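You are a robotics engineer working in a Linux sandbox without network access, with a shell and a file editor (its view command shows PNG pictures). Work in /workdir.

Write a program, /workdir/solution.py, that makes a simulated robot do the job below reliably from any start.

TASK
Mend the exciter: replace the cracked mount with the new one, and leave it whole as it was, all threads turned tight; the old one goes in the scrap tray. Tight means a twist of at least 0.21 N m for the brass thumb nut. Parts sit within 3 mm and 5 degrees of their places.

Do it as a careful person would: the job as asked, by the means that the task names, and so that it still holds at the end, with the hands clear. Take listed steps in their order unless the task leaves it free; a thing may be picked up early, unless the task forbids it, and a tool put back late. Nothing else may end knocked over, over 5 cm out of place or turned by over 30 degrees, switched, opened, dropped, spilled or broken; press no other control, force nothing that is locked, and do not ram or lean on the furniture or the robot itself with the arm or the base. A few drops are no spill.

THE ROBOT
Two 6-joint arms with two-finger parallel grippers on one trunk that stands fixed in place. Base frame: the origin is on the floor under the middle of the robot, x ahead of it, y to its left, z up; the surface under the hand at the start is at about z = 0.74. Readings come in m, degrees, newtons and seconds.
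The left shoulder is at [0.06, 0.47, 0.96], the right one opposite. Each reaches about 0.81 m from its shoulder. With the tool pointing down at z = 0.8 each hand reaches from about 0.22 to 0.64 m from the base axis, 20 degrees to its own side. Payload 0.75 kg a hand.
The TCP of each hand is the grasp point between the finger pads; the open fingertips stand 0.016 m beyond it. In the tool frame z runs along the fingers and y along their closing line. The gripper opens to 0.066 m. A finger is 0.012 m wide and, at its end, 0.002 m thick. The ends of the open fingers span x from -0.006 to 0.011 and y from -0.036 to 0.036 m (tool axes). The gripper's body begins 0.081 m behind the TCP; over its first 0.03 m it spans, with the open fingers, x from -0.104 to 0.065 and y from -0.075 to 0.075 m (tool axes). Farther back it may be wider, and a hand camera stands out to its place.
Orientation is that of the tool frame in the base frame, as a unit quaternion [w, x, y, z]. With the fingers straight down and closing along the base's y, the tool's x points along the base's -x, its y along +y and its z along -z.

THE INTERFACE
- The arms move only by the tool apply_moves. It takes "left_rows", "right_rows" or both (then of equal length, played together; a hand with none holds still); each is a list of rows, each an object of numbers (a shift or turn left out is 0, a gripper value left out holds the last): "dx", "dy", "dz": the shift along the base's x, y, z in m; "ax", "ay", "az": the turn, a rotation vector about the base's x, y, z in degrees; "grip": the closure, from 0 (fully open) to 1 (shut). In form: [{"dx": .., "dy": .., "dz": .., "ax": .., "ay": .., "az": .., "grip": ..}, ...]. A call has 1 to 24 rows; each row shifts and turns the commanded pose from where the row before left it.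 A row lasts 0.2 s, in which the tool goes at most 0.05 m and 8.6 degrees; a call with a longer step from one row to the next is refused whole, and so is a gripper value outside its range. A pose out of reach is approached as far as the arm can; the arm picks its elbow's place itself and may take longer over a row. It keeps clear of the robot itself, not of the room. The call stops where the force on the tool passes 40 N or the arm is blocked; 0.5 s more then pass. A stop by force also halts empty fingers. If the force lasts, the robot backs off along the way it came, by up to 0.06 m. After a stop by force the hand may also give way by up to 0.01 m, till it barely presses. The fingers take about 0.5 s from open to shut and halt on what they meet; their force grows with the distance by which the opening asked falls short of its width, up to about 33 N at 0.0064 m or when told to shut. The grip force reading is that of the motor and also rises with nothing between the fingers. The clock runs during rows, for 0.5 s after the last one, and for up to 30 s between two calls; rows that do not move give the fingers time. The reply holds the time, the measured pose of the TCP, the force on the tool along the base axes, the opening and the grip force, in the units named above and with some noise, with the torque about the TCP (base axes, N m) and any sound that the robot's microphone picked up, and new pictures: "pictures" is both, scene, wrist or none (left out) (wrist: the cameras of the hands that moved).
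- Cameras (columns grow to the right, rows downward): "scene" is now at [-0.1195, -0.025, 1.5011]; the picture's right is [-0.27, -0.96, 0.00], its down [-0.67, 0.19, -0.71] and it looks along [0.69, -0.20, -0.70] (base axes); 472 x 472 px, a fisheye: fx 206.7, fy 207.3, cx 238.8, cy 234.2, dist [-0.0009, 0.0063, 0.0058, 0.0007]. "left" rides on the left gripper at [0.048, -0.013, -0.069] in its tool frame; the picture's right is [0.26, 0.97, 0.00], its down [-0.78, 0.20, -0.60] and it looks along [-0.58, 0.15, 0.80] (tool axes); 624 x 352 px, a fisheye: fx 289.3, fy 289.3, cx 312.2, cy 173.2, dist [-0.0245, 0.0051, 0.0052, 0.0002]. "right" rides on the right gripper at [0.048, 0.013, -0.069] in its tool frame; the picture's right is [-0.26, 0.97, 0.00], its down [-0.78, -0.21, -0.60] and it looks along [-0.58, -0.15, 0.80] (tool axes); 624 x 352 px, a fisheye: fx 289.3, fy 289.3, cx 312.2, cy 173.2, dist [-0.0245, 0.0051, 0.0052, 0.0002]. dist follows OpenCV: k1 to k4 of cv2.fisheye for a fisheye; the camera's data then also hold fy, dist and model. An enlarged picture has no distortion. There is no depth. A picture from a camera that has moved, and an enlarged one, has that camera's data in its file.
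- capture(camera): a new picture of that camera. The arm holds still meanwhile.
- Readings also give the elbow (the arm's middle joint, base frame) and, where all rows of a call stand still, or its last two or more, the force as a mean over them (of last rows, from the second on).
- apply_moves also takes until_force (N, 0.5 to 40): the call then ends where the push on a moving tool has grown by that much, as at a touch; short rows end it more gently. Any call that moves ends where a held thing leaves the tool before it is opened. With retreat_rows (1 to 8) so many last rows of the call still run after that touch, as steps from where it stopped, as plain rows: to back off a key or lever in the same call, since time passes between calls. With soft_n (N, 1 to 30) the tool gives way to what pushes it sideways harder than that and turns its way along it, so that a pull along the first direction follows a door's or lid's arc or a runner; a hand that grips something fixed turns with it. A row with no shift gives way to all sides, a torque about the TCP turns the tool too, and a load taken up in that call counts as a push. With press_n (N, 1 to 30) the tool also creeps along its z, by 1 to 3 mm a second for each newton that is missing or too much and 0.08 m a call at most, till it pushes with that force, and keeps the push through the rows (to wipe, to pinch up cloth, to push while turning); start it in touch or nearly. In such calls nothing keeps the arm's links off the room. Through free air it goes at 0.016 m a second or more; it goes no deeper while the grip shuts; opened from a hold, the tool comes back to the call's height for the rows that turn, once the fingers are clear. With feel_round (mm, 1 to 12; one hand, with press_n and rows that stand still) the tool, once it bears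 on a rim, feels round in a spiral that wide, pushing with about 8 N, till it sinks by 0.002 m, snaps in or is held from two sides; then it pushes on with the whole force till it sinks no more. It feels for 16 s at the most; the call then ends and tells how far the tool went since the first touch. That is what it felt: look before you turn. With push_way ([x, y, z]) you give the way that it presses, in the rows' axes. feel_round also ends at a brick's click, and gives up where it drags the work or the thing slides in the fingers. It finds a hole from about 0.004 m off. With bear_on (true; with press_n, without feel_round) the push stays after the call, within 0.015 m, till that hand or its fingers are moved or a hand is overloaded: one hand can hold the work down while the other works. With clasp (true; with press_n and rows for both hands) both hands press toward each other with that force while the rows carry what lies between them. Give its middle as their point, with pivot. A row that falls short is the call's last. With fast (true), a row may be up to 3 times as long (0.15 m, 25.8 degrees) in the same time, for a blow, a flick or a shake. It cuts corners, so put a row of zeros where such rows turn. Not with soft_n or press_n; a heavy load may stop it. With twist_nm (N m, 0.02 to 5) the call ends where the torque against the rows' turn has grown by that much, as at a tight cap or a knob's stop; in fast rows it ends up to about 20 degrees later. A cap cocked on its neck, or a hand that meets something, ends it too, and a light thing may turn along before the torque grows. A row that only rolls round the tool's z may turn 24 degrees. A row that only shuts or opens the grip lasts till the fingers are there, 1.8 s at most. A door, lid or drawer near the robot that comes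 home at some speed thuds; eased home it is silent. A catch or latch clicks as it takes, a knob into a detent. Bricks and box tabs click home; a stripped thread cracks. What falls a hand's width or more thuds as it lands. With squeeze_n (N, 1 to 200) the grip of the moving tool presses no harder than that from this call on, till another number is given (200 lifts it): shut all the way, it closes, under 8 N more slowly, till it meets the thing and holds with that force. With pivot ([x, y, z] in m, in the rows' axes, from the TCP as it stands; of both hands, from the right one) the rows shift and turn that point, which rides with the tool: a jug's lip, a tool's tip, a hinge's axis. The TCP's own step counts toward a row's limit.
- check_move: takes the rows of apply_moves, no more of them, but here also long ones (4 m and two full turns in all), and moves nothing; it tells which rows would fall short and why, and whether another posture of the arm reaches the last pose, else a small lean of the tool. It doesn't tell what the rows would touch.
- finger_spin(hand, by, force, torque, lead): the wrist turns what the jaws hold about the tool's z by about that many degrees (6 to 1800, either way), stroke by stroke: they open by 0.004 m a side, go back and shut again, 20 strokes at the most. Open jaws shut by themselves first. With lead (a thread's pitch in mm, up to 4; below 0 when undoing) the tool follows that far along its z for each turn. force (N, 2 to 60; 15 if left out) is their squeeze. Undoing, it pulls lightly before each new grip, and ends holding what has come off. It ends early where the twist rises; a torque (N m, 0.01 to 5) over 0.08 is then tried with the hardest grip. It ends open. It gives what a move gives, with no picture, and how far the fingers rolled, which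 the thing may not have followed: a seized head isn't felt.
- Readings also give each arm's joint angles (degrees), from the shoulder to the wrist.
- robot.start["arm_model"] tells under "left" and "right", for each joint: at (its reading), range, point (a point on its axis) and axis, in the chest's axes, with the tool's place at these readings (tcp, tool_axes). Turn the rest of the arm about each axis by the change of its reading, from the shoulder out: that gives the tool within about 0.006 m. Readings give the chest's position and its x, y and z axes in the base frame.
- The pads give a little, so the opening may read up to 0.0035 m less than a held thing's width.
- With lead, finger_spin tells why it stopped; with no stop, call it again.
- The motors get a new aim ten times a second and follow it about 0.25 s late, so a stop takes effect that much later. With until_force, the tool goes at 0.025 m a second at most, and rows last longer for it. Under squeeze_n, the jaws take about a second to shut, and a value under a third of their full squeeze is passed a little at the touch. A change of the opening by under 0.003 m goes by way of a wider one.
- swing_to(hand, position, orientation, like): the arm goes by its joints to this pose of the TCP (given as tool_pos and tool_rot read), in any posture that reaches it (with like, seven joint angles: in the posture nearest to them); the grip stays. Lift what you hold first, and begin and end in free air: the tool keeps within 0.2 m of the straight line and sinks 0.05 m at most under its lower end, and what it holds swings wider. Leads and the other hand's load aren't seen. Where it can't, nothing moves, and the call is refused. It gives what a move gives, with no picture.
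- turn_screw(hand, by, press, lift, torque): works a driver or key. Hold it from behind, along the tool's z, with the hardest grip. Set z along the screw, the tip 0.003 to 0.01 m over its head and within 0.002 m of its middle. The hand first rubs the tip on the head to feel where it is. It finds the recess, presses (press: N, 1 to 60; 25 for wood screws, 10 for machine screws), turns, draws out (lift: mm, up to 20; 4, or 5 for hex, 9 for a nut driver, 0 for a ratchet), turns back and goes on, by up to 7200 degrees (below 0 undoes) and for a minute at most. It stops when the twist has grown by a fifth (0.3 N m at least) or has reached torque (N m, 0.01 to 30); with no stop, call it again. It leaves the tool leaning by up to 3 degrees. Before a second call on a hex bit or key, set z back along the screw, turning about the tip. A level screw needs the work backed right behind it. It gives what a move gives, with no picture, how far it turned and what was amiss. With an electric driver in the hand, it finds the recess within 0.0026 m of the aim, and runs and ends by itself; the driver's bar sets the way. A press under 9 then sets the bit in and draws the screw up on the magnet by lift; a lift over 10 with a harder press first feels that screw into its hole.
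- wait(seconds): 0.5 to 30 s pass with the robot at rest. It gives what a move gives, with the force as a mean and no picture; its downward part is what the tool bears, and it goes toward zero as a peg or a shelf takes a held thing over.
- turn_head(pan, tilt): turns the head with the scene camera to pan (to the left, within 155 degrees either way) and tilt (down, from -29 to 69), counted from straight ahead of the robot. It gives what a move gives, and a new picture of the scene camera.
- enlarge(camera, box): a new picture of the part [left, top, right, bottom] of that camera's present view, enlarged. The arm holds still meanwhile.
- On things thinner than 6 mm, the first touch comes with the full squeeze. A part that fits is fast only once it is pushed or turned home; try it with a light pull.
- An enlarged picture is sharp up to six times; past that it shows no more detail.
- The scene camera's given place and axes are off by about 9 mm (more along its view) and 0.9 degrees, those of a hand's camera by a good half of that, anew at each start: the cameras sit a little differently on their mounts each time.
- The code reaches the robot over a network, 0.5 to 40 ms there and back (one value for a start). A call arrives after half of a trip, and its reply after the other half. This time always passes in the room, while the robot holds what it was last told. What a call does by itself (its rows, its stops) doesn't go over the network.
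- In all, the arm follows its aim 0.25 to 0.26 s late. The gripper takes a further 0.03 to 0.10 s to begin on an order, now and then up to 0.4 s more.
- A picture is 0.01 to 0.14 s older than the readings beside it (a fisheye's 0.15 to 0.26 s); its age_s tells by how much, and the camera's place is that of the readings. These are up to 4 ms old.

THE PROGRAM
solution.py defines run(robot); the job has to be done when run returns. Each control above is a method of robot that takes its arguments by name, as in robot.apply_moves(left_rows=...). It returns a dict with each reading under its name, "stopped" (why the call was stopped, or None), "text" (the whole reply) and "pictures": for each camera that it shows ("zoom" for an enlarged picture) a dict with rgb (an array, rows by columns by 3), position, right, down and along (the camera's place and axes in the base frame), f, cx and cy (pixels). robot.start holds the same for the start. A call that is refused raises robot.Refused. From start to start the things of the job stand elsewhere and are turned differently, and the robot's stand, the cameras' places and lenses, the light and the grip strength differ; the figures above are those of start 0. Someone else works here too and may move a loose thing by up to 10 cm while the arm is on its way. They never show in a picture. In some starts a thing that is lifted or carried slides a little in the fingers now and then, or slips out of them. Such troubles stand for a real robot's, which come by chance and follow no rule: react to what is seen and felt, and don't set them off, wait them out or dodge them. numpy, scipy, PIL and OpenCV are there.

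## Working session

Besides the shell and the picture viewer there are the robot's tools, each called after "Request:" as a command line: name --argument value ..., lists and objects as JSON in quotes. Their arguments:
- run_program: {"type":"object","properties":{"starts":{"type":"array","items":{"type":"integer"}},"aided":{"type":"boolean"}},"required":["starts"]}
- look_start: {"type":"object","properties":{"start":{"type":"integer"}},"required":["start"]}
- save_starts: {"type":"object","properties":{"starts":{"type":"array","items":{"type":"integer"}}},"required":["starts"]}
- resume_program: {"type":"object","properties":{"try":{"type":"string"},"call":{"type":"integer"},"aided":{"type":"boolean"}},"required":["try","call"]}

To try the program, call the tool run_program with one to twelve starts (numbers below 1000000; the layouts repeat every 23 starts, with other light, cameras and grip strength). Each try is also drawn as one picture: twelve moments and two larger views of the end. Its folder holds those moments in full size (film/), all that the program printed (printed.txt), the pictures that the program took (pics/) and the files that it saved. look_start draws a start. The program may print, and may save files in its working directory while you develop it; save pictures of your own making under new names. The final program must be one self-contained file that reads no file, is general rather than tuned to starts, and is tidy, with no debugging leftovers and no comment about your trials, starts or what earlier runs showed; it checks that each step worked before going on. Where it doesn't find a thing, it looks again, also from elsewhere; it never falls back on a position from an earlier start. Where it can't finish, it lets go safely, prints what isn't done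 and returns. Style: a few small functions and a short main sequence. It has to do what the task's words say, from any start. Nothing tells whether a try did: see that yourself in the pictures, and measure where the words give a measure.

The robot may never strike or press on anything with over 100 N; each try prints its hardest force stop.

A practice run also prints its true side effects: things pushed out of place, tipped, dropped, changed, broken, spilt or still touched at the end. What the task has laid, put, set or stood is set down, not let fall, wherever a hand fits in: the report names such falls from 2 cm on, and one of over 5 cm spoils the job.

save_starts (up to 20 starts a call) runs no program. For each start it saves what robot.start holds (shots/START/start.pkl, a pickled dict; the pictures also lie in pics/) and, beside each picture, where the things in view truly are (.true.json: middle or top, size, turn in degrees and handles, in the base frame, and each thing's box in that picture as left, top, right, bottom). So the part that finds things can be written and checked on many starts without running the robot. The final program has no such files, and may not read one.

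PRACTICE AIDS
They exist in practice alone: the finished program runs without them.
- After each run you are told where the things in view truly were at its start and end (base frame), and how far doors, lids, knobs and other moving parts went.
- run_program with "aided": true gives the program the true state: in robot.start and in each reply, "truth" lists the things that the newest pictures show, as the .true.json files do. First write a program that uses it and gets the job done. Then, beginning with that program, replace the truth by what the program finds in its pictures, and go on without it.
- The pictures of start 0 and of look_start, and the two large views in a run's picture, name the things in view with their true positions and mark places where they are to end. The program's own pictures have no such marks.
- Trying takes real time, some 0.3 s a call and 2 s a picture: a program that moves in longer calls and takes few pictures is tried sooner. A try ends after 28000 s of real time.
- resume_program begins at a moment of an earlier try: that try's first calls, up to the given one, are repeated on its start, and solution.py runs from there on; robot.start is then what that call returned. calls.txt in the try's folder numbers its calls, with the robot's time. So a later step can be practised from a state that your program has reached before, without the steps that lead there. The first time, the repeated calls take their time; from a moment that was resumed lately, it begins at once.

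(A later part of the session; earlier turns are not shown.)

Request:
run_program --starts '[0,1,2,3,5,6,7,10,11,13,14,16]' --aided true

```text
start 0: the program ran to its end; ended at 1018 s after 501 calls; force stops 0; side effects: none; picture: runs/043_start0/film.png
truly, at the start (base frame, m): exciter bed middle [0.495, -0.085, 0.791], turned -90.0 degrees; motor platform middle [0.495, -0.085, 0.817], turned -90.0 degrees; mount middle [0.381, 0.117, 0.759], turned -5.0 degrees; top bush middle [0.495, -0.007, 0.805], turned -90.0 degrees; mount middle [0.495, -0.163, 0.778], turned -90.0 degrees; top bush middle [0.495, -0.163, 0.805], turned -90.0 degrees; brass thumb nut middle [0.495, -0.007, 0.82], turned -90.0 degrees; brass thumb nut middle [0.495, -0.163, 0.82], turned -90.0 degrees; cracked mount middle [0.495, -0.007, 0.778], turned -90.0 degrees; scrap tray top [0.47, -0.33, 0.756], turned -90.0 degrees; scrap tray middle [0.47, -0.33, 0.767], turned -90.0 degrees; exciter repair board middle [0.53, -0.085, 0.746], turned -90.0 degrees
truly, at the end (base frame, m): exciter bed middle [0.495, -0.084, 0.791], turned -90.0 degrees; motor platform middle [0.495, -0.084, 0.817], turned -90.0 degrees; mount middle [0.519, 0.122, 0.764], turned -35.0 degrees; top bush middle [0.518, 0.089, 0.759], turned -74.0 degrees; mount middle [0.495, -0.162, 0.778], turned -90.0 degrees; top bush middle [0.495, -0.162, 0.805], turned -90.0 degrees; brass thumb nut middle [0.486, 0.077, 0.759], turned 95.0 degrees; brass thumb nut middle [0.495, -0.162, 0.82], turned -90.0 degrees; cracked mount middle [0.494, -0.006, 0.778], turned -90.0 degrees; scrap tray top [0.47, -0.33, 0.756], turned -90.0 degrees; scrap tray middle [0.47, -0.33, 0.767], turned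 -90.0 degrees
mended left nut
mended left nut
mended left nut
mended left nut
mended left bush
mended left bush
mended new mount
mended left nut
all done

start 1: the program ran to its end; ended at 499 s after 182 calls; force stops 0; side effects: none; picture: runs/043_start1/film.png
truly, at the start (base frame, m): exciter bed middle [0.494, 0.021, 0.791], turned -92.0 degrees; motor platform middle [0.494, 0.021, 0.817], turned -92.0 degrees; mount middle [0.393, 0.286, 0.761], turned -104.0 degrees; top bush middle [0.496, 0.099, 0.805], turned -92.0 degrees; mount middle [0.492, -0.057, 0.778], turned -92.0 degrees; top bush middle [0.492, -0.057, 0.805], turned -92.0 degrees; brass thumb nut middle [0.496, 0.099, 0.82], turned -92.0 degrees; brass thumb nut middle [0.492, -0.057, 0.82], turned -92.0 degrees; cracked mount middle [0.496, 0.099, 0.778], turned -92.0 degrees; scrap tray top [0.462, -0.223, 0.756], turned -92.0 degrees; scrap tray middle [0.462, -0.223, 0.767], turned -92.0 degrees; exciter repair board middle [0.529, 0.02, 0.746], turned -92.0 degrees
truly, at the end (base frame, m): exciter bed middle [0.494, 0.022, 0.791], turned -91.0 degrees; motor platform middle [0.494, 0.022, 0.817], turned -91.0 degrees; mount middle [0.393, 0.286, 0.761], turned -105.0 degrees; top bush middle [0.496, 0.1, 0.805], turned -91.0 degrees; mount middle [0.492, -0.056, 0.778], turned -91.0 degrees; top bush middle [0.492, -0.056, 0.805], turned -91.0 degrees; brass thumb nut middle [0.496, 0.1, 0.82], turned -91.0 degrees; brass thumb nut middle [0.508, -0.025, 0.814], turned 168.0 degrees; scrap tray top [0.462, -0.223, 0.756], turned -92.0 degrees; scrap tray middle [0.462, -0.223, 0.767], turned -92.0 degrees
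mended right nut
Could not mend: the right nut is out of reach.
Could not mend: the right nut is out of reach.
Could not mend: the right nut is out of reach.
Could not mend: the right nut is out of reach.
Could not mend: the right nut is out of reach.
Could not mend: the right nut is out of reach.
Could not mend: the right nut is out of reach.
Could not mend: the right nut is out of reach.
Could not mend: the right nut is out of reach.
Could not mend: the right nut is out of reach.
FAILED mend  *step); dump(scene, k, None)
                            ~~~~~~~^^^^^^^^^^^^^^^^^^^^^
  File "solution.py", line 1461, in attempt
    raise Trouble(f"trying to {words} fails again and again")
<run_path>.Trouble: trying to mend fails again and again

start 2: the program ran to its end; ended at 2223 s after 840 calls; force stops 0; side effects: none; picture: runs/043_start2/film.png
truly, at the start (base frame, m): exciter bed middle [0.493, -0.011, 0.791], turned -91.0 degrees; motor platform middle [0.493, -0.011, 0.817], turned -91.0 degrees; mount middle [0.379, 0.029, 0.759], turned -176.0 degrees; top bush middle [0.494, 0.067, 0.805], turned -91.0 degrees; mount middle [0.492, -0.089, 0.778], turned -91.0 degrees; top bush middle [0.492, -0.089, 0.805], turned -91.0 degrees; brass thumb nut middle [0.494, 0.067, 0.82], turned -91.0 degrees; brass thumb nut middle [0.492, -0.089, 0.82], turned -91.0 degrees; cracked mount middle [0.494, 0.067, 0.778], turned -91.0 degrees; scrap tray top [0.465, -0.256, 0.756], turned -91.0 degrees; exciter repair board middle [0.528, -0.012, 0.746], turned -91.0 degrees; scrap tray middle [0.465, -0.256, 0.767], turned -91.0 degrees
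truly, at the end (base frame, m): exciter bed middle [0.496, -0.012, 0.791], turned -92.0 degrees; motor platform middle [0.496, -0.012, 0.817], turned -92.0 degrees; mount middle [0.379, 0.029, 0.759], turned -176.0 degrees; top bush middle [0.499, 0.066, 0.805], turned -92.0 degrees; mount middle [0.493, -0.09, 0.778], turned -92.0 degrees; top bush middle [0.493, -0.09, 0.805], turned -92.0 degrees; brass thumb nut middle [0.301, 0.082, 0.747], turned 31.0 degrees; brass thumb nut middle [0.493, -0.09, 0.82], turned -92.0 degrees; cracked mount middle [0.499, 0.066, 0.778], turned -92.0 degrees; scrap tray top [0.465, -0.256, 0.756], turned -91.0 degrees; scrap tray middle [0.465, -0.256, 0.767], turned -91.0 degrees; exciter repair board middle [0.528, -0.012, 0.746], turned -91.0 degrees; red t-shirt middle [0.786, 0.335, 0.751]; exciter leaflet middle [0.793, -0.043, 0.873], turned -86.0 degrees
Could not drop: the left nut is not to be seen.
Could not drop: the left nut is not to be seen.
Could not drop: the left nut is not to be seen.
Could not drop: the left nut is not to be seen.
Could not drop: the left nut is not to be seen.
Could not drop: the left nut is not to be seen.
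Could not drop: the left nut is not to be seen.
Could not drop: the left nut is not to be seen.
Could not drop: the left nut is not to be seen.
Could not drop: the left nut is not to be seen.
FAILED drop  *step); dump(scene, k, None)
                            ~~~~~~~^^^^^^^^^^^^^^^^^^^^^
  File "solution.py", line 1461, in attempt
    raise Trouble(f"trying to {words} fails again and again")
<run_path>.Trouble: trying to drop fails again and again

start 3: the program ran to its end; ended at 1840 s after 706 calls; force stops 0; side effects: none; picture: runs/043_start3/film.png
truly, at the start (base frame, m): exciter bed middle [0.495, 0.015, 0.791], turned -90.0 degrees; motor platform middle [0.495, 0.015, 0.817], turned -90.0 degrees; mount middle [0.398, 0.285, 0.764], turned -51.0 degrees; top bush middle [0.495, 0.093, 0.805], turned -90.0 degrees; mount middle [0.495, -0.063, 0.778], turned -90.0 degrees; brass thumb nut middle [0.495, 0.093, 0.82], turned -90.0 degrees; cracked mount middle [0.495, 0.093, 0.778], turned -90.0 degrees; scrap tray top [0.47, -0.23, 0.756], turned -90.0 degrees; exciter repair board middle [0.53, 0.015, 0.746], turned -90.0 degrees
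truly, at the end (base frame, m): exciter bed middle [0.496, 0.016, 0.791], turned -90.0 degrees; motor platform middle [0.496, 0.016, 0.817], turned -90.0 degrees; mount middle [0.398, 0.285, 0.764], turned -51.0 degrees; top bush middle [0.495, 0.094, 0.805], turned -90.0 degrees; mount middle [0.496, -0.062, 0.778], turned -90.0 degrees; top bush middle [0.496, -0.062, 0.805], turned -90.0 degrees; brass thumb nut middle [0.495, 0.094, 0.82], turned -90.0 degrees; brass thumb nut middle [0.289, -0.006, 0.747], turned -63.0 degrees; cracked mount middle [0.495, 0.094, 0.778], turned -90.0 degrees; scrap tray top [0.47, -0.23, 0.756], turned -90.0 degrees; exciter repair board middle [0.53, 0.015, 0.746], turned -90.0 degrees; red t-shirt middle [0.786, 0.385, 0.751]; scrap tray middle [0.47, -0.23, 0.767], turned -90.0 degrees; exciter leaflet middle [0.788, -0.001, 0.873], turned -90.0 degrees
mended right nut
Could not drop: the right nut is not to be seen.
Could not drop: the right nut is not where it was.
Could not drop: the right nut is not to be seen.
Could not drop: the right nut is not to be seen.
Could not drop: the right nut is not where it was.
Could not drop: the right nut is not to be seen.
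Could not drop: the right nut is not to be seen.
Could not drop: the right nut is not to be seen.
Could not drop: the right nut is not to be seen.
Could not drop: the right nut is not to be seen.
FAILED drop  *step); dump(scene, k, None)
                            ~~~~~~~^^^^^^^^^^^^^^^^^^^^^
  File "solution.py", line 1461, in attempt
    raise Trouble(f"trying to {words} fails again and again")
<run_path>.Trouble: trying to drop fails again and again

start 5: the program ran to its end; ended at 544 s after 189 calls; force stops 0; side effects: none; picture: runs/043_start5/film.png
truly, at the start (base frame, m): exciter bed middle [0.49, 0.025, 0.791], turned -91.0 degrees; motor platform middle [0.49, 0.025, 0.817], turned -91.0 degrees; mount middle [0.423, 0.294, 0.764], turned 13.0 degrees; top bush middle [0.492, 0.103, 0.805], turned -91.0 degrees; mount middle [0.489, -0.053, 0.778], turned -91.0 degrees; top bush middle [0.489, -0.053, 0.805], turned -91.0 degrees; brass thumb nut middle [0.492, 0.103, 0.82], turned -91.0 degrees; brass thumb nut middle [0.489, -0.053, 0.82], turned -91.0 degrees; cracked mount middle [0.492, 0.103, 0.778], turned -91.0 degrees; scrap tray top [0.46, -0.219, 0.756], turned -91.0 degrees; exciter repair board middle [0.525, 0.024, 0.746], turned -91.0 degrees; scrap tray middle [0.46, -0.219, 0.767], turned -91.0 degrees
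truly, at the end (base frame, m): exciter bed middle [0.491, 0.026, 0.791], turned -91.0 degrees; motor platform middle [0.491, 0.026, 0.817], turned -91.0 degrees; mount middle [0.423, 0.294, 0.764], turned 13.0 degrees; top bush middle [0.492, 0.104, 0.805], turned -91.0 degrees; mount middle [0.49, -0.052, 0.778], turned -91.0 degrees; top bush middle [0.49, -0.052, 0.805], turned -91.0 degrees; brass thumb nut middle [0.492, 0.104, 0.82], turned -91.0 degrees; brass thumb nut middle [0.589, 0.068, 0.766], turned 55.0 degrees; cracked mount middle [0.492, 0.104, 0.778], turned -91.0 degrees; scrap tray top [0.46, -0.219, 0.756], turned -91.0 degrees; scrap tray middle [0.46, -0.219, 0.767], turned -91.0 degrees
mended right nut
Could not mend: there is no place within reach for the right nut.
Could not mend: there is no place within reach for the right nut.
Could not mend: there is no place within reach for the right nut.
Could not mend: there is no place within reach for the right nut.
Could not mend: there is no place within reach for the right nut.
Could not mend: there is no place within reach for the right nut.
Could not mend: there is no place within reach for the right nut.
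Could not mend: there is no place within reach for the right nut.
Could not mend: there is no place within reach for the right nut.
Could not mend: there is no place within reach for the right nut.
FAILED mend  *step); dump(scene, k, None)
                            ~~~~~~~^^^^^^^^^^^^^^^^^^^^^
  File "solution.py", line 1461, in attempt
    raise Trouble(f"trying to {words} fails again and again")
<run_path>.Trouble: trying to mend fails again and again

start 6: the program ran to its end; ended at 1159 s after 534 calls; force stops 0; side effects: none; picture: runs/043_start6/film.png
truly, at the start (base frame, m): exciter bed middle [0.493, 0.014, 0.791], turned -90.0 degrees; motor platform middle [0.493, 0.014, 0.817], turned -90.0 degrees; mount middle [0.392, 0.273, 0.764], turned 158.0 degrees; top bush middle [0.492, 0.092, 0.805], turned -90.0 degrees; mount middle [0.493, -0.064, 0.778], turned -90.0 degrees; top bush middle [0.493, -0.064, 0.805], turned -90.0 degrees; brass thumb nut middle [0.492, 0.092, 0.82], turned -90.0 degrees; brass thumb nut middle [0.493, -0.064, 0.82], turned -90.0 degrees; cracked mount middle [0.492, 0.092, 0.778], turned -90.0 degrees; scrap tray top [0.469, -0.232, 0.756], turned -90.0 degrees; scrap tray middle [0.469, -0.232, 0.767], turned -90.0 degrees; exciter repair board middle [0.528, 0.014, 0.746], turned -90.0 degrees
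truly, at the end (base frame, m): exciter bed middle [0.494, 0.013, 0.791], turned -90.0 degrees; motor platform middle [0.494, 0.013, 0.817], turned -90.0 degrees; mount middle [0.499, 0.272, 0.764], turned 176.0 degrees; top bush middle [0.544, 0.271, 0.759], turned 121.0 degrees; mount middle [0.494, -0.065, 0.778], turned -90.0 degrees; top bush middle [0.494, -0.065, 0.805], turned -90.0 degrees; brass thumb nut middle [0.596, 0.161, 0.759], turned 97.0 degrees; brass thumb nut middle [0.494, -0.065, 0.82], turned -90.0 degrees; cracked mount middle [0.494, 0.091, 0.778], turned -90.0 degrees; scrap tray top [0.469, -0.232, 0.756], turned -90.0 degrees; scrap tray middle [0.469, -0.232, 0.767], turned -90.0 degrees
mended left nut
mended left nut
mended left nut
mended left nut
mended left bush
mended left bush
mended new mount
mended left nut
all done

start 7: the program ran to its end; ended at 893 s after 372 calls; force stops 0; side effects: none; picture: runs/043_start7/film.png
truly, at the start (base frame, m): exciter bed middle [0.493, -0.077, 0.791], turned -90.0 degrees; motor platform middle [0.493, -0.077, 0.817], turned -90.0 degrees; mount middle [0.461, 0.203, 0.764], turned 117.0 degrees; top bush middle [0.494, 0.001, 0.805], turned -90.0 degrees; mount middle [0.493, -0.155, 0.778], turned -90.0 degrees; top bush middle [0.493, -0.155, 0.805], turned -90.0 degrees; brass thumb nut middle [0.494, 0.001, 0.82], turned -90.0 degrees; brass thumb nut middle [0.493, -0.155, 0.82], turned -90.0 degrees; cracked mount middle [0.494, 0.001, 0.778], turned -90.0 degrees; scrap tray top [0.466, -0.321, 0.756], turned -90.0 degrees; scrap tray middle [0.466, -0.321, 0.767], turned -90.0 degrees; exciter repair board middle [0.528, -0.077, 0.746], turned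 -90.0 degrees
truly, at the end (base frame, m): exciter bed middle [0.495, -0.075, 0.791], turned -90.0 degrees; motor platform middle [0.495, -0.075, 0.817], turned -90.0 degrees; mount middle [0.461, 0.203, 0.764], turned 117.0 degrees; top bush middle [0.495, 0.003, 0.805], turned -90.0 degrees; mount middle [0.495, -0.153, 0.778], turned -90.0 degrees; top bush middle [0.495, -0.153, 0.805], turned -90.0 degrees; brass thumb nut middle [0.495, 0.003, 0.82], turned -90.0 degrees; brass thumb nut middle [0.593, -0.372, 0.759], turned -150.0 degrees; cracked mount middle [0.495, 0.003, 0.778], turned -90.0 degrees; scrap tray top [0.449, -0.324, 0.756], turned -85.0 degrees; scrap tray middle [0.449, -0.324, 0.767], turned -85.0 degrees
Could not drop: the right nut is not to be seen.
Could not mend: the right nut is not where it was.
Could not mend: the right nut is not where it was.
mended right nut
Could not mend: the right nut is out of reach.
Could not mend: the right nut is out of reach.
Could not mend: the right nut is out of reach.
Could not mend: the right nut is out of reach.
Could not mend: the right nut is out of reach.
Could not mend: the right nut is out of reach.
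Could not mend: the right nut is out of reach.
Could not mend: the right nut is out of reach.
Could not mend: the right nut is out of reach.
Could not mend: the right nut is out of reach.
FAILED mend  *step); dump(scene, k, None)
                            ~~~~~~~^^^^^^^^^^^^^^^^^^^^^
  File "solution.py", line 1461, in attempt
    raise Trouble(f"trying to {words} fails again and again")
<run_path>.Trouble: trying to mend fails again and again

start 10: the program ran to its end; ended at 911 s after 388 calls; force stops 0; side effects: none; picture: runs/043_start10/film.png
truly, at the start (base frame, m): exciter bed middle [0.549, 0.152, 0.791], turned -89.0 degrees; motor platform middle [0.549, 0.152, 0.817], turned -89.0 degrees; mount middle [0.471, 0.412, 0.764], turned -39.0 degrees; mount middle [0.55, 0.074, 0.778], turned -89.0 degrees; top bush middle [0.55, 0.074, 0.805], turned -89.0 degrees; brass thumb nut middle [0.547, 0.23, 0.82], turned -89.0 degrees; scrap tray top [0.528, -0.093, 0.756], turned -89.0 degrees
truly, at the end (base frame, m): exciter bed middle [0.55, 0.152, 0.791], turned -90.0 degrees; motor platform middle [0.55, 0.152, 0.817], turned -90.0 degrees; mount middle [0.471, 0.412, 0.764], turned -39.0 degrees; top bush middle [0.55, 0.23, 0.805], turned -90.0 degrees; mount middle [0.551, 0.074, 0.778], turned -90.0 degrees; top bush middle [0.551, 0.074, 0.805], turned -90.0 degrees; brass thumb nut middle [0.622, 0.306, 0.766], turned 74.0 degrees; brass thumb nut middle [0.551, 0.074, 0.82], turned -90.0 degrees; cracked mount middle [0.55, 0.23, 0.778], turned -90.0 degrees; scrap tray top [0.528, -0.093, 0.756], turned -89.0 degrees
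mended left nut
mended left nut
Could not mend: the left nut is not where it was.
Could not mend: the left nut is not where it was.
Could not mend: there is no place within reach for the left nut.
Could not mend: there is no place within reach for the left nut.
Could not mend: there is no place within reach for the left nut.
Could not mend: there is no place within reach for the left nut.
Could not mend: there is no place within reach for the left nut.
Could not mend: there is no place within reach for the left nut.
Could not mend: there is no place within reach for the left nut.
Could not mend: there is no place within reach for the left nut.
FAILED mend  *step); dump(scene, k, None)
                            ~~~~~~~^^^^^^^^^^^^^^^^^^^^^
  File "solution.py", line 1461, in attempt
    raise Trouble(f"trying to {words} fails again and again")
<run_path>.Trouble: trying to mend fails again and again

start 11: the program ran to its end; ended at 508 s after 163 calls; force stops 0; side effects: none; picture: runs/043_start11/film.png
truly, at the start (base frame, m): exciter bed middle [0.495, 0.015, 0.791], turned -90.0 degrees; motor platform middle [0.495, 0.015, 0.817], turned -90.0 degrees; mount middle [0.436, 0.271, 0.764], turned 131.0 degrees; top bush middle [0.495, 0.093, 0.805], turned -90.0 degrees; mount middle [0.495, -0.063, 0.778], turned -90.0 degrees; top bush middle [0.495, -0.063, 0.805], turned -90.0 degrees; brass thumb nut middle [0.495, 0.093, 0.82], turned -90.0 degrees; brass thumb nut middle [0.495, -0.063, 0.82], turned -90.0 degrees; cracked mount middle [0.495, 0.093, 0.778], turned -90.0 degrees; scrap tray top [0.47, -0.23, 0.756], turned -90.0 degrees; scrap tray middle [0.47, -0.23, 0.767], turned -90.0 degrees; exciter repair board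 middle [0.53, 0.015, 0.746], turned -90.0 degrees
truly, at the end (base frame, m): exciter bed middle [0.495, 0.015, 0.791], turned -90.0 degrees; motor platform middle [0.495, 0.015, 0.817], turned -90.0 degrees; mount middle [0.436, 0.271, 0.764], turned 131.0 degrees; top bush middle [0.495, 0.093, 0.805], turned -90.0 degrees; mount middle [0.496, -0.063, 0.778], turned -90.0 degrees; top bush middle [0.496, -0.063, 0.805], turned -90.0 degrees; brass thumb nut middle [0.495, 0.093, 0.82], turned -90.0 degrees; brass thumb nut middle [0.613, 0.013, 0.759], turned 43.0 degrees; cracked mount middle [0.495, 0.093, 0.778], turned -90.0 degrees; scrap tray top [0.47, -0.23, 0.756], turned -90.0 degrees; scrap tray middle [0.47, -0.23, 0.767], turned -90.0 degrees
Could not mend: there is no place within reach for the right nut.
Could not mend: there is no place within reach for the right nut.
Could not mend: there is no place within reach for the right nut.
Could not mend: there is no place within reach for the right nut.
Could not mend: there is no place within reach for the right nut.
Could not mend: there is no place within reach for the right nut.
Could not mend: there is no place within reach for the right nut.
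Could not mend: there is no place within reach for the right nut.
Could not mend: there is no place within reach for the right nut.
Could not mend: there is no place within reach for the right nut.
FAILED mend  *step); dump(scene, k, None)
                            ~~~~~~~^^^^^^^^^^^^^^^^^^^^^
  File "solution.py", line 1461, in attempt
    raise Trouble(f"trying to {words} fails again and again")
<run_path>.Trouble: trying to mend fails again and again

start 13: the program ran to its end; ended at 2072 s after 821 calls; force stops 0; side effects: none; picture: runs/043_start13/film.png
truly, at the start (base frame, m): exciter bed middle [0.495, 0.015, 0.791], turned -90.0 degrees; motor platform middle [0.495, 0.015, 0.817], turned -90.0 degrees; mount middle [0.379, 0.13, 0.758], turned -179.0 degrees; top bush middle [0.495, 0.093, 0.805], turned -90.0 degrees; mount middle [0.495, -0.063, 0.778], turned -90.0 degrees; top bush middle [0.495, -0.063, 0.805], turned -90.0 degrees; brass thumb nut middle [0.495, 0.093, 0.82], turned -90.0 degrees; brass thumb nut middle [0.495, -0.063, 0.82], turned -90.0 degrees; cracked mount middle [0.495, 0.093, 0.778], turned -90.0 degrees; scrap tray top [0.47, -0.23, 0.756], turned -90.0 degrees; scrap tray middle [0.47, -0.23, 0.767], turned -90.0 degrees; exciter repair board middle [0.53, 0.015, 0.746], turned -90.0 degrees
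truly, at the end (base frame, m): exciter bed middle [0.495, 0.015, 0.791], turned -90.0 degrees; motor platform middle [0.495, 0.015, 0.817], turned -90.0 degrees; mount middle [0.618, 0.07, 0.77], turned -178.0 degrees; top bush middle [0.495, 0.093, 0.805], turned -90.0 degrees; mount middle [0.495, -0.063, 0.778], turned -90.0 degrees; top bush middle [0.584, -0.284, 0.759], turned 179.0 degrees; brass thumb nut middle [0.495, 0.093, 0.82], turned -90.0 degrees; brass thumb nut middle [0.577, -0.205, 0.759], turned -174.0 degrees; cracked mount middle [0.495, 0.093, 0.778], turned -90.0 degrees; scrap tray top [0.472, -0.231, 0.756], turned -90.0 degrees; exciter repair board middle [0.53, 0.015, 0.746], turned -90.0 degrees; exciter leaflet middle [0.803, -0.003, 0.873], turned -91.0 degrees; red t-shirt middle [0.786, 0.385, 0.751]; scrap tray middle [0.472, -0.231, 0.767], turned -90.0 degrees
mended right nut
mended right nut
mended right nut
mended right nut
mended right bush
mended right bush
Could not drop: the left hand was stopped in row 9 (left hand): the held thing left the tool; the commanded pose is now the measured one.
Could not drop: the new mount is not to be seen.
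Could not drop: the new mount is not to be seen.
Could not drop: the new mount is not to be seen.
Could not drop: the new mount is not where it was.
Could not drop: the new mount is not where it was.
Could not drop: the new mount is not where it was.
Could not drop: the new mount is not where it was.
Could not drop: a pose is out of the left arm's reach.
Could not drop: a pose is out of the left arm's reach.
FAILED drop  *step); dump(scene, k, None)
                            ~~~~~~~^^^^^^^^^^^^^^^^^^^^^
  File "solution.py", line 1461, in attempt
    raise Trouble(f"trying to {words} fails again and again")
<run_path>.Trouble: trying to drop fails again and again

start 14: the program ran to its end; ended at 882 s after 337 calls; force stops 0; side effects: none; picture: runs/043_start14/film.png
truly, at the start (base frame, m): exciter bed middle [0.49, -0.072, 0.791], turned -91.0 degrees; motor platform middle [0.49, -0.072, 0.817], turned -91.0 degrees; mount middle [0.396, 0.2, 0.764], turned 8.0 degrees; top bush middle [0.491, 0.006, 0.805], turned -91.0 degrees; mount middle [0.489, -0.15, 0.778], turned -91.0 degrees; top bush middle [0.489, -0.15, 0.805], turned -91.0 degrees; brass thumb nut middle [0.491, 0.006, 0.82], turned -91.0 degrees; brass thumb nut middle [0.489, -0.15, 0.82], turned -91.0 degrees; cracked mount middle [0.491, 0.006, 0.778], turned -91.0 degrees; scrap tray top [0.463, -0.317, 0.756], turned -91.0 degrees; exciter repair board middle [0.525, -0.072, 0.746], turned -91.0 degrees; scrap tray middle [0.463, -0.317, 0.767], turned -91.0 degrees
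truly, at the end (base frame, m): exciter bed middle [0.491, -0.072, 0.791], turned -91.0 degrees; motor platform middle [0.491, -0.072, 0.817], turned -91.0 degrees; mount middle [0.396, 0.2, 0.764], turned 8.0 degrees; top bush middle [0.492, 0.007, 0.805], turned -100.0 degrees; mount middle [0.49, -0.15, 0.778], turned -91.0 degrees; top bush middle [0.49, -0.15, 0.805], turned -91.0 degrees; brass thumb nut middle [0.508, -0.029, 0.805], turned -94.0 degrees; brass thumb nut middle [0.49, -0.15, 0.82], turned -91.0 degrees; cracked mount middle [0.493, 0.006, 0.778], turned -91.0 degrees; scrap tray top [0.463, -0.317, 0.756], turned -91.0 degrees; scrap tray middle [0.463, -0.317, 0.767], turned -91.0 degrees
Could not mend: the left nut is not where it was.
Could not mend: a pose is out of the left arm's reach.
mended left nut
mended left nut
Could not mend: the left nut is out of reach.
Could not mend: the left nut is out of reach.
Could not mend: the left nut is out of reach.
Could not mend: the left nut is out of reach.
Could not mend: the left nut is out of reach.
Could not mend: the left nut is out of reach.
Could not mend: the left nut is out of reach.
Could not mend: the left nut is out of reach.
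Could not mend: the left nut is out of reach.
Could not mend: the left nut is out of reach.
FAILED mend  *step); dump(scene, k, None)
                            ~~~~~~~^^^^^^^^^^^^^^^^^^^^^
  File "solution.py", line 1461, in attempt
    raise Trouble(f"trying to {words} fails again and again")
<run_path>.Trouble: trying to mend fails again and again

start 16: the program ran to its end; ended at 1119 s after 510 calls; force stops 0; side effects: none; picture: runs/043_start16/film.png
truly, at the start (base frame, m): exciter bed middle [0.491, 0.032, 0.791], turned -92.0 degrees; motor platform middle [0.491, 0.032, 0.817], turned -92.0 degrees; mount middle [0.38, 0.297, 0.758], turned 54.0 degrees; top bush middle [0.493, 0.11, 0.805], turned -92.0 degrees; mount middle [0.488, -0.046, 0.778], turned -92.0 degrees; top bush middle [0.488, -0.046, 0.805], turned -92.0 degrees; brass thumb nut middle [0.493, 0.11, 0.82], turned -92.0 degrees; brass thumb nut middle [0.488, -0.046, 0.82], turned -92.0 degrees; cracked mount middle [0.493, 0.11, 0.778], turned -92.0 degrees; scrap tray top [0.456, -0.212, 0.756], turned -92.0 degrees; scrap tray middle [0.456, -0.212, 0.767], turned -92.0 degrees; exciter repair board middle [0.526, 0.031, 0.746], turned -92.0 degrees
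truly, at the end (base frame, m): exciter bed middle [0.493, 0.031, 0.791], turned -93.0 degrees; motor platform middle [0.493, 0.031, 0.817], turned -93.0 degrees; mount middle [0.568, 0.185, 0.764], turned 21.0 degrees; top bush middle [0.602, 0.304, 0.759], turned -75.0 degrees; top bush middle [0.489, -0.047, 0.805], turned -93.0 degrees; brass thumb nut middle [0.542, 0.249, 0.759], turned -19.0 degrees; brass thumb nut middle [0.489, -0.047, 0.82], turned -93.0 degrees; cracked mount middle [0.497, 0.109, 0.778], turned -93.0 degrees; scrap tray top [0.457, -0.212, 0.756], turned -92.0 degrees; scrap tray middle [0.457, -0.212, 0.767], turned -92.0 degrees
mended left nut
mended left nut
Could not mend: the left nut is not where it was.
Could not mend: the left nut is not where it was.
Could not mend: the left nut is not where it was.
mended left nut
Could not mend: the left nut is not where it was.
mended left nut
mended left bush
mended left bush
mended new mount
mended left nut
all done
```

```bash
cd /workdir/runs; for s in 0 1 2 3 5 6 7 10 11 13 14 16; do echo "== $s"; grep '^DROP\|^LIES\|^MENDED\|^PLAN\|^TROUBLE' 043_start$s/notes.txt | awk '/^DROP/{f=1} f' | uniq | awk '{ if ($0 !~ /79\.[0-9]\]|80\.0\]/) print }' | cut -c1-130 | sed 's/right/R/g; s/left/L/g' | awk '!s[$0]++' | head -32; done
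```

```text
== 0
DROP L nut [6.0 145.2 73.2] 29.57
LIES L nut [52.5 156.9 15.0] 180.00 12.65 t 455.90
PLAN L nut [-30.0 300.0 0.0] 58.76 ('L', 30, -69, 37, -92, -38, 105)
PLAN L nut [-30.0 300.0 0.0] 20.73 ('L', 30, 272, 10, -92, -38, 42)
MENDED L nut [-29.1 291.5 -0.1] 0.00
DROP L nut [25.1 247.4 75.0] 31.90
LIES L nut [26.7 245.0 -0.0] 0.00 -174.13 t 613.90
MENDED L nut [26.7 245.0 -0.0] 0.00
DROP L nut [-13.2 246.5 74.5] 34.81
LIES L nut [-15.5 229.9 15.3] 91.85 -148.43 t 653.80
PLAN L nut [-30.0 300.0 0.0] 15.68 ('L', 30, 32, 30, -92, -38, 24)
MENDED L nut [-27.5 294.4 0.0] 0.00
DROP L nut [-11.2 81.9 113.7] 19.41
LIES L nut [-138.9 -238.1 -12.0] 0.00 59.14 t 753.90
PLAN L nut [90.0 -240.0 0.0] 6.26 ('R', 30, -3, 10, 16, 10, 0)
MENDED L nut [92.2 -240.6 -0.1] 0.00
PLAN L bush [-0.0 180.0 0.0] 13.15 ('L', 30, -48, 25, -41, 25, 0)
DROP L bush [90.1 204.2 76.3] 28.17
LIES L bush [90.4 198.9 -0.0] 0.00 -21.11 t 899.60
MENDED L bush [90.4 198.9 -0.0] 0.00
DROP L bush [23.3 179.9 73.7] 20.10
LIES L bush [22.5 179.2 -0.0] 0.00 15.40 t 940.20
MENDED L bush [22.5 179.2 -0.0] 0.00
LIES new mount [25.1 207.2 -0.0] 0.00 -164.93 t 980.20
MENDED new mount [25.1 207.2 -0.0] 0.00
DROP L nut [-20.4 86.7 117.8] 22.18
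LIES L nut [-8.6 162.7 0.0] 0.00 115.07 t 1018.40
MENDED L nut [-8.6 162.7 0.0] 0.00
== 1
DROP R nut [63.7 -146.6 73.7] 30.52
LIES R nut [65.0 -140.4 -0.0] 0.00 143.55 t 312.10
MENDED R nut [65.0 -140.4 -0.0] 0.00
DROP R nut [7.9 -70.3 121.1] 24.89
LIES R nut [64.6 -43.3 3.9] 25.00 178.90 t 355.10
PLAN R nut [80.0 -200.0 0.0] 531.76 ('R', 30, 359, 30, 32, 10, 5)
TROUBLE mend the R nut is out of reach
== 2
DROP L nut [-5.0 71.0 117.5] 28.43
TROUBLE drop the L nut is not to be seen
== 3
DROP R nut [-31.0 -73.5 120.6] 32.74
LIES R nut [-134.8 -93.7 3.0] 180.00 171.14 t 308.70
PLAN R nut [90.0 -300.0 0.0] 54.80 ('R', 30, 129, -38, -10, 37, 105)
MENDED R nut [65.4 -294.7 -0.0] 0.00
DROP R nut [-25.3 -83.1 118.5] 32.27
TROUBLE drop the R nut is not to be seen
TROUBLE drop the R nut is not where it was
== 5
DROP R nut [76.0 -188.2 74.0] 28.22
LIES R nut [80.4 -185.0 0.0] 0.00 173.97 t 325.10
MENDED R nut [80.4 -185.0 0.0] 0.00
DROP R nut [15.1 -52.7 117.7] 25.78
LIES R nut [105.2 40.8 14.3] 91.41 148.63 t 369.00
TROUBLE mend there is no place within reach for the R nut
== 6
DROP L nut [12.7 204.7 74.4] 30.47
LIES L nut [50.3 217.9 15.0] 180.00 27.64 t 332.30
PLAN L nut [-10.0 300.0 0.0] 57.54 ('L', 30, -57, 37, -51, -38, 105)
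PLAN L nut [20.0 300.0 0.0] 19.37 ('L', 30, 309, 10, -80, -38, 42)
PLAN L nut [20.0 290.0 0.0] 11.59 ('L', 30, 360, 17, -21, 3, 0)
MENDED L nut [20.7 289.7 -0.1] 0.00
DROP L nut [9.3 87.4 119.5] 34.26
LIES L nut [87.3 201.7 0.0] 0.00 164.94 t 548.20
MENDED L nut [87.3 201.7 0.0] 0.00
DROP L nut [86.3 173.8 73.3] 29.46
LIES L nut [113.7 142.3 15.0] 180.00 20.40 t 588.80
PLAN L nut [20.0 290.0 0.0] 58.73 ('L', 30, -61, 37, -81, -38, 105)
PLAN L nut [30.0 270.0 0.0] 11.97 ('L', 30, 359, 17, -23, 3, 0)
MENDED L nut [30.0 268.8 -0.1] 0.00
DROP L nut [-11.7 66.5 118.2] 29.04
LIES L nut [-166.1 -154.2 -12.0] 0.00 4.42 t 732.70
PLAN L nut [-30.0 180.0 0.0] 10.36 ('L', 30, -68, 30, -5, 30, 0)
MENDED L nut [-29.0 177.6 -0.0] 0.00
PLAN L bush [-20.0 280.0 0.0] 9.74 ('L', 30, -42, 10, -24, 10, 0)
DROP L bush [-22.4 79.6 123.4] 29.69
LIES L bush [-46.5 77.9 29.1] 89.15 2.44 t 865.30
PLAN L bush [80.0 220.0 0.0] 30.86 ('L', 30, 2, 3, -55, 44, 48)
MENDED L bush [74.5 229.5 -0.0] 0.00
DROP L bush [6.9 80.3 120.5] 28.58
LIES L bush [103.2 149.8 14.5] 89.70 29.57 t 965.80
PLAN L bush [60.0 260.0 0.0] 43.02 ('L', 15, -60, 24, -22, 17, 90)
PLAN L bush [60.0 260.0 0.0] 17.73 ('L', 30, 67, -18, 8, 37, 35)
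MENDED L bush [54.0 258.0 -0.0] 0.00
DROP new mount [2.2 260.5 81.8] 34.23
LIES new mount [8.8 259.7 -0.0] 0.00 -151.48 t 1118.60
MENDED new mount [8.8 259.7 -0.0] 0.00
DROP L nut [103.7 148.2 73.1] 34.60
== 7
DROP R nut [67.8 -244.6 73.6] 30.33
TROUBLE drop the R nut is not to be seen
DROP R nut [67.4 -196.5 77.8] 44.53
LIES R nut [30.7 -224.2 0.0] 0.00 -122.62 t 519.30
PLAN R nut [90.0 -220.0 0.0] 55.83 ('R', 30, 51, 10, 20, 10, 0)
TROUBLE mend the R nut is not where it was
PLAN R nut [110.0 -300.0 0.0] 49.41 ('R', 15, 90, 3, 11, 17, 93)
PLAN R nut [100.0 -300.0 0.0] 71.03 ('R', 30, -24, -31, -64, 44, 105)
PLAN R nut [120.0 -290.0 0.0] 19.98 ('R', 30, -63, -11, -33, 37, 42)
MENDED R nut [115.4 -285.4 0.0] 0.00
DROP R nut [34.6 -289.3 75.1] 32.35
LIES R nut [62.6 -277.7 15.1] 89.63 -151.92 t 775.30
PLAN R nut [100.0 -300.0 0.0] 19.28 ('R', 30, 28, 17, 101, -31, 42)
PLAN R nut [100.0 -300.0 0.0] 640.04 ('R', 30, -49, 35, -34, 35, 0)
TROUBLE mend the R nut is out of reach
PLAN R nut [100.0 -300.0 0.0] 637.94 ('R', 30, -49, 35, -34, 35, 0)
PLAN R nut [100.0 -300.0 0.0] 637.62 ('R', 30, -49, 35, -34, 35, 0)
PLAN R nut [100.0 -300.0 0.0] 637.50 ('R', 30, -49, 35, -34, 35, 0)
PLAN R nut [100.0 -300.0 0.0] 637.37 ('R', 30, -49, 35, -34, 35, 0)
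PLAN R nut [100.0 -300.0 0.0] 637.39 ('R', 30, -49, 35, -34, 35, 0)
PLAN R nut [100.0 -300.0 0.0] 637.44 ('R', 30, -49, 35, -34, 35, 0)
PLAN R nut [100.0 -300.0 0.0] 637.35 ('R', 30, -49, 35, -34, 35, 0)
PLAN R nut [100.0 -300.0 0.0] 637.32 ('R', 30, -49, 35, -34, 35, 0)
== 10
DROP L nut [2.1 237.8 73.4] 30.25
LIES L nut [37.9 266.8 15.0] 180.00 38.07 t 318.50
PLAN L nut [50.0 270.0 0.0] 60.88 ('L', 30, -96, -31, 39, 44, 105)
PLAN L nut [50.0 260.0 0.0] 17.90 ('L', 30, 39, -4, 38, 44, 42)
MENDED L nut [46.5 254.4 -0.0] 0.00
DROP L nut [13.7 243.7 74.4] 29.01
LIES L nut [19.5 240.9 0.0] 0.00 161.53 t 488.20
MENDED L nut [19.5 240.9 0.0] 0.00
DROP L nut [57.2 158.8 73.9] 31.33
LIES L nut [82.9 146.4 17.0] 87.08 151.05 t 533.70
PLAN L nut [30.0 210.0 0.0] 15.68 ('L', 30, 331, 30, 77, -24, 32)
TROUBLE mend the L nut is not where it was
PLAN L nut [70.0 170.0 0.0] 15.30 ('L', 30, 269, 37, -16, 17, 2)
TROUBLE mend there is no place within reach for the L nut
== 11
DROP R nut [24.2 -60.9 116.0] 25.64
LIES R nut [118.4 -1.7 15.0] 180.00 13.83 t 314.80
TROUBLE mend there is no place within reach for the R nut
== 13
DROP R nut [75.7 -215.3 74.1] 28.13
LIES R nut [94.2 -167.8 15.0] 180.00 -16.50 t 316.60
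PLAN R nut [80.0 -300.0 0.0] 71.82 ('R', 30, 77, 37, -69, -38, 105)
PLAN R nut [80.0 -300.0 0.0] 64.09 ('R', 30, -76, -38, -24, 37, 105)
PLAN R nut [80.0 -300.0 0.0] 73.62 ('R', 30, 65, 44, 111, -31, 104)
MENDED R nut [72.4 -278.0 -0.1] 0.00
DROP R nut [-7.6 -64.0 118.4] 29.93
LIES R nut [-110.4 22.5 2.4] 90.92 -179.11 t 557.10
PLAN R nut [80.0 -300.0 0.0] 16.81 ('R', 30, 1, 44, -69, -18, 29)
PLAN R nut [90.0 -300.0 0.0] 237.29 ('R', 30, 6, 10, 21, 10, 0)
MENDED R nut [90.8 -300.0 15.0] 180.00
DROP R nut [56.4 -251.4 84.0] 170.75
LIES R nut [73.1 -255.8 0.0] 0.00 -43.47 t 743.50
MENDED R nut [73.1 -255.8 0.0] 0.00
DROP R nut [-35.7 -96.2 119.5] 30.88
LIES R nut [-30.8 -98.7 17.5] 26.64 -178.16 t 780.60
PLAN R nut [80.0 -220.0 0.0] 12.55 ('R', 30, 2, 37, 28, 10, 1)
MENDED R nut [82.2 -221.3 -0.1] 0.00
PLAN R bush [90.0 -300.0 0.0] 9.89 ('R', 30, 44, 15, 6, 15, 0)
DROP R bush [-31.1 -186.8 78.9] 32.79
LIES R bush [-27.5 -219.7 4.0] 0.00 -22.48 t 906.10
MENDED R bush [-27.5 -219.7 4.0] 0.00
DROP R bush [67.6 -232.4 75.9] 29.05
LIES R bush [45.8 -254.7 -0.0] 0.00 161.13 t 944.50
PLAN R bush [90.0 -300.0 0.0] 15.55 ('R', 30, -3, 10, 21, 10, 0)
MENDED R bush [90.3 -299.8 -0.2] 0.00
TROUBLE drop the L hand was stopped in row 9 (L hand): the held thing L the tool; the commanded pose is now the measured 
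DROP new mount [1.8 68.9 123.2] 31.21
TROUBLE drop the new mount is not to be seen
TROUBLE drop the new mount is not where it was
TROUBLE drop a pose is out of the L arm's reach
== 14
DROP L nut [-27.5 222.2 73.8] 30.30
LIES L nut [14.4 206.5 15.0] 180.00 29.18 t 363.90
PLAN L nut [30.0 290.0 0.0] 60.95 ('L', 30, -67, 37, -118, -38, 105)
TROUBLE mend the L nut is not where it was
PLAN L nut [30.0 290.0 0.0] 60.64 ('L', 30, -51, 37, -118, -38, 105)
PLAN L nut [30.0 290.0 0.0] 18.53 ('L', 30, 62, -18, 17, 44, 28)
TROUBLE mend a pose is out of the L arm's reach
PLAN L nut [30.0 290.0 0.0] 18.38 ('L', 30, 62, -18, 17, 44, 29)
MENDED L nut [28.4 288.6 0.0] 0.00
DROP L nut [70.5 201.2 72.7] 31.17
LIES L nut [110.2 208.3 15.0] 180.00 12.01 t 639.20
PLAN L nut [30.0 290.0 0.0] 60.95 ('L', 30, -61, 37, -118, -38, 105)
MENDED L nut [14.8 270.4 -0.0] 0.00
DROP L nut [6.8 73.0 115.6] 26.18
LIES L nut [60.7 41.7 15.0] 180.00 4.77 t 736.80
PLAN L nut [110.0 -300.0 0.0] 638.68 ('R', 30, -2, 24, 11, 17, 173)
TROUBLE mend the L nut is out of reach
== 16
DROP L nut [41.4 190.4 74.9] 31.33
LIES L nut [45.1 191.6 0.0] 0.00 88.96 t 302.50
MENDED L nut [45.1 191.6 0.0] 0.00
DROP L nut [-47.8 234.1 74.5] 43.09
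LIES L nut [-77.9 274.7 15.0] 180.00 43.77 t 346.30
PLAN L nut [10.0 290.0 0.0] 57.17 ('L', 30, -8, -38, 28, 37, 105)
MENDED L nut [-11.2 277.6 0.0] 0.00
DROP L nut [57.3 162.0 74.3] 30.91
LIES L nut [62.8 154.2 14.9] 89.03 -30.33 t 509.30
PLAN L nut [60.0 220.0 0.0] 32.82 ('L', 30, -30, 3, -67, 44, 48)
TROUBLE mend the L nut is not where it was
PLAN L nut [-30.0 200.0 0.0] 9.47 ('L', 30, 268, 24, -29, 3, 5)
PLAN L nut [-30.0 200.0 0.0] 8.82 ('L', 30, 358, 17, -29, -4, 3)
PLAN L nut [10.0 270.0 0.0] 15.19 ('L', 30, 329, 24, -64, -31, 36)
PLAN L nut [20.0 270.0 0.0] 59.43 ('L', 30, -79, -31, 41, 44, 105)
MENDED L nut [6.0 251.3 0.0] 0.00
DROP L nut [25.6 170.1 72.7] 30.16
LIES L nut [49.1 167.6 3.2] 23.75 -178.33 t 876.60
PLAN L nut [50.0 170.0 0.0] 8.55 ('L', 30, 2, 24, -28, 3, 3)
MENDED L nut [45.4 167.4 0.0] 0.00
PLAN L bush [-30.0 180.0 0.0] 9.68 ('L', 30, -38, 10, -31, 10, 0)
DROP L bush [4.2 225.3 78.4] 34.15
LIES L bush [8.5 225.5 -0.0] 0.00 40.37 t 993.90
MENDED L bush [8.5 225.5 -0.0] 0.00
DROP L bush [97.0 276.9 78.4] 30.10
LIES L bush [100.3 278.0 -0.0] 0.00 16.17 t 1039.20
MENDED L bush [100.3 278.0 -0.0] 0.00
DROP new mount [74.6 155.1 84.9] 56.18
LIES new mount [71.3 156.7 -0.0] 0.00 -140.61 t 1079.50
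MENDED new mount [71.3 156.7 -0.0] 0.00
DROP L nut [45.6 221.0 74.1] 30.30
LIES L nut [43.4 220.2 -0.0] 0.00 49.79 t 1118.50
```

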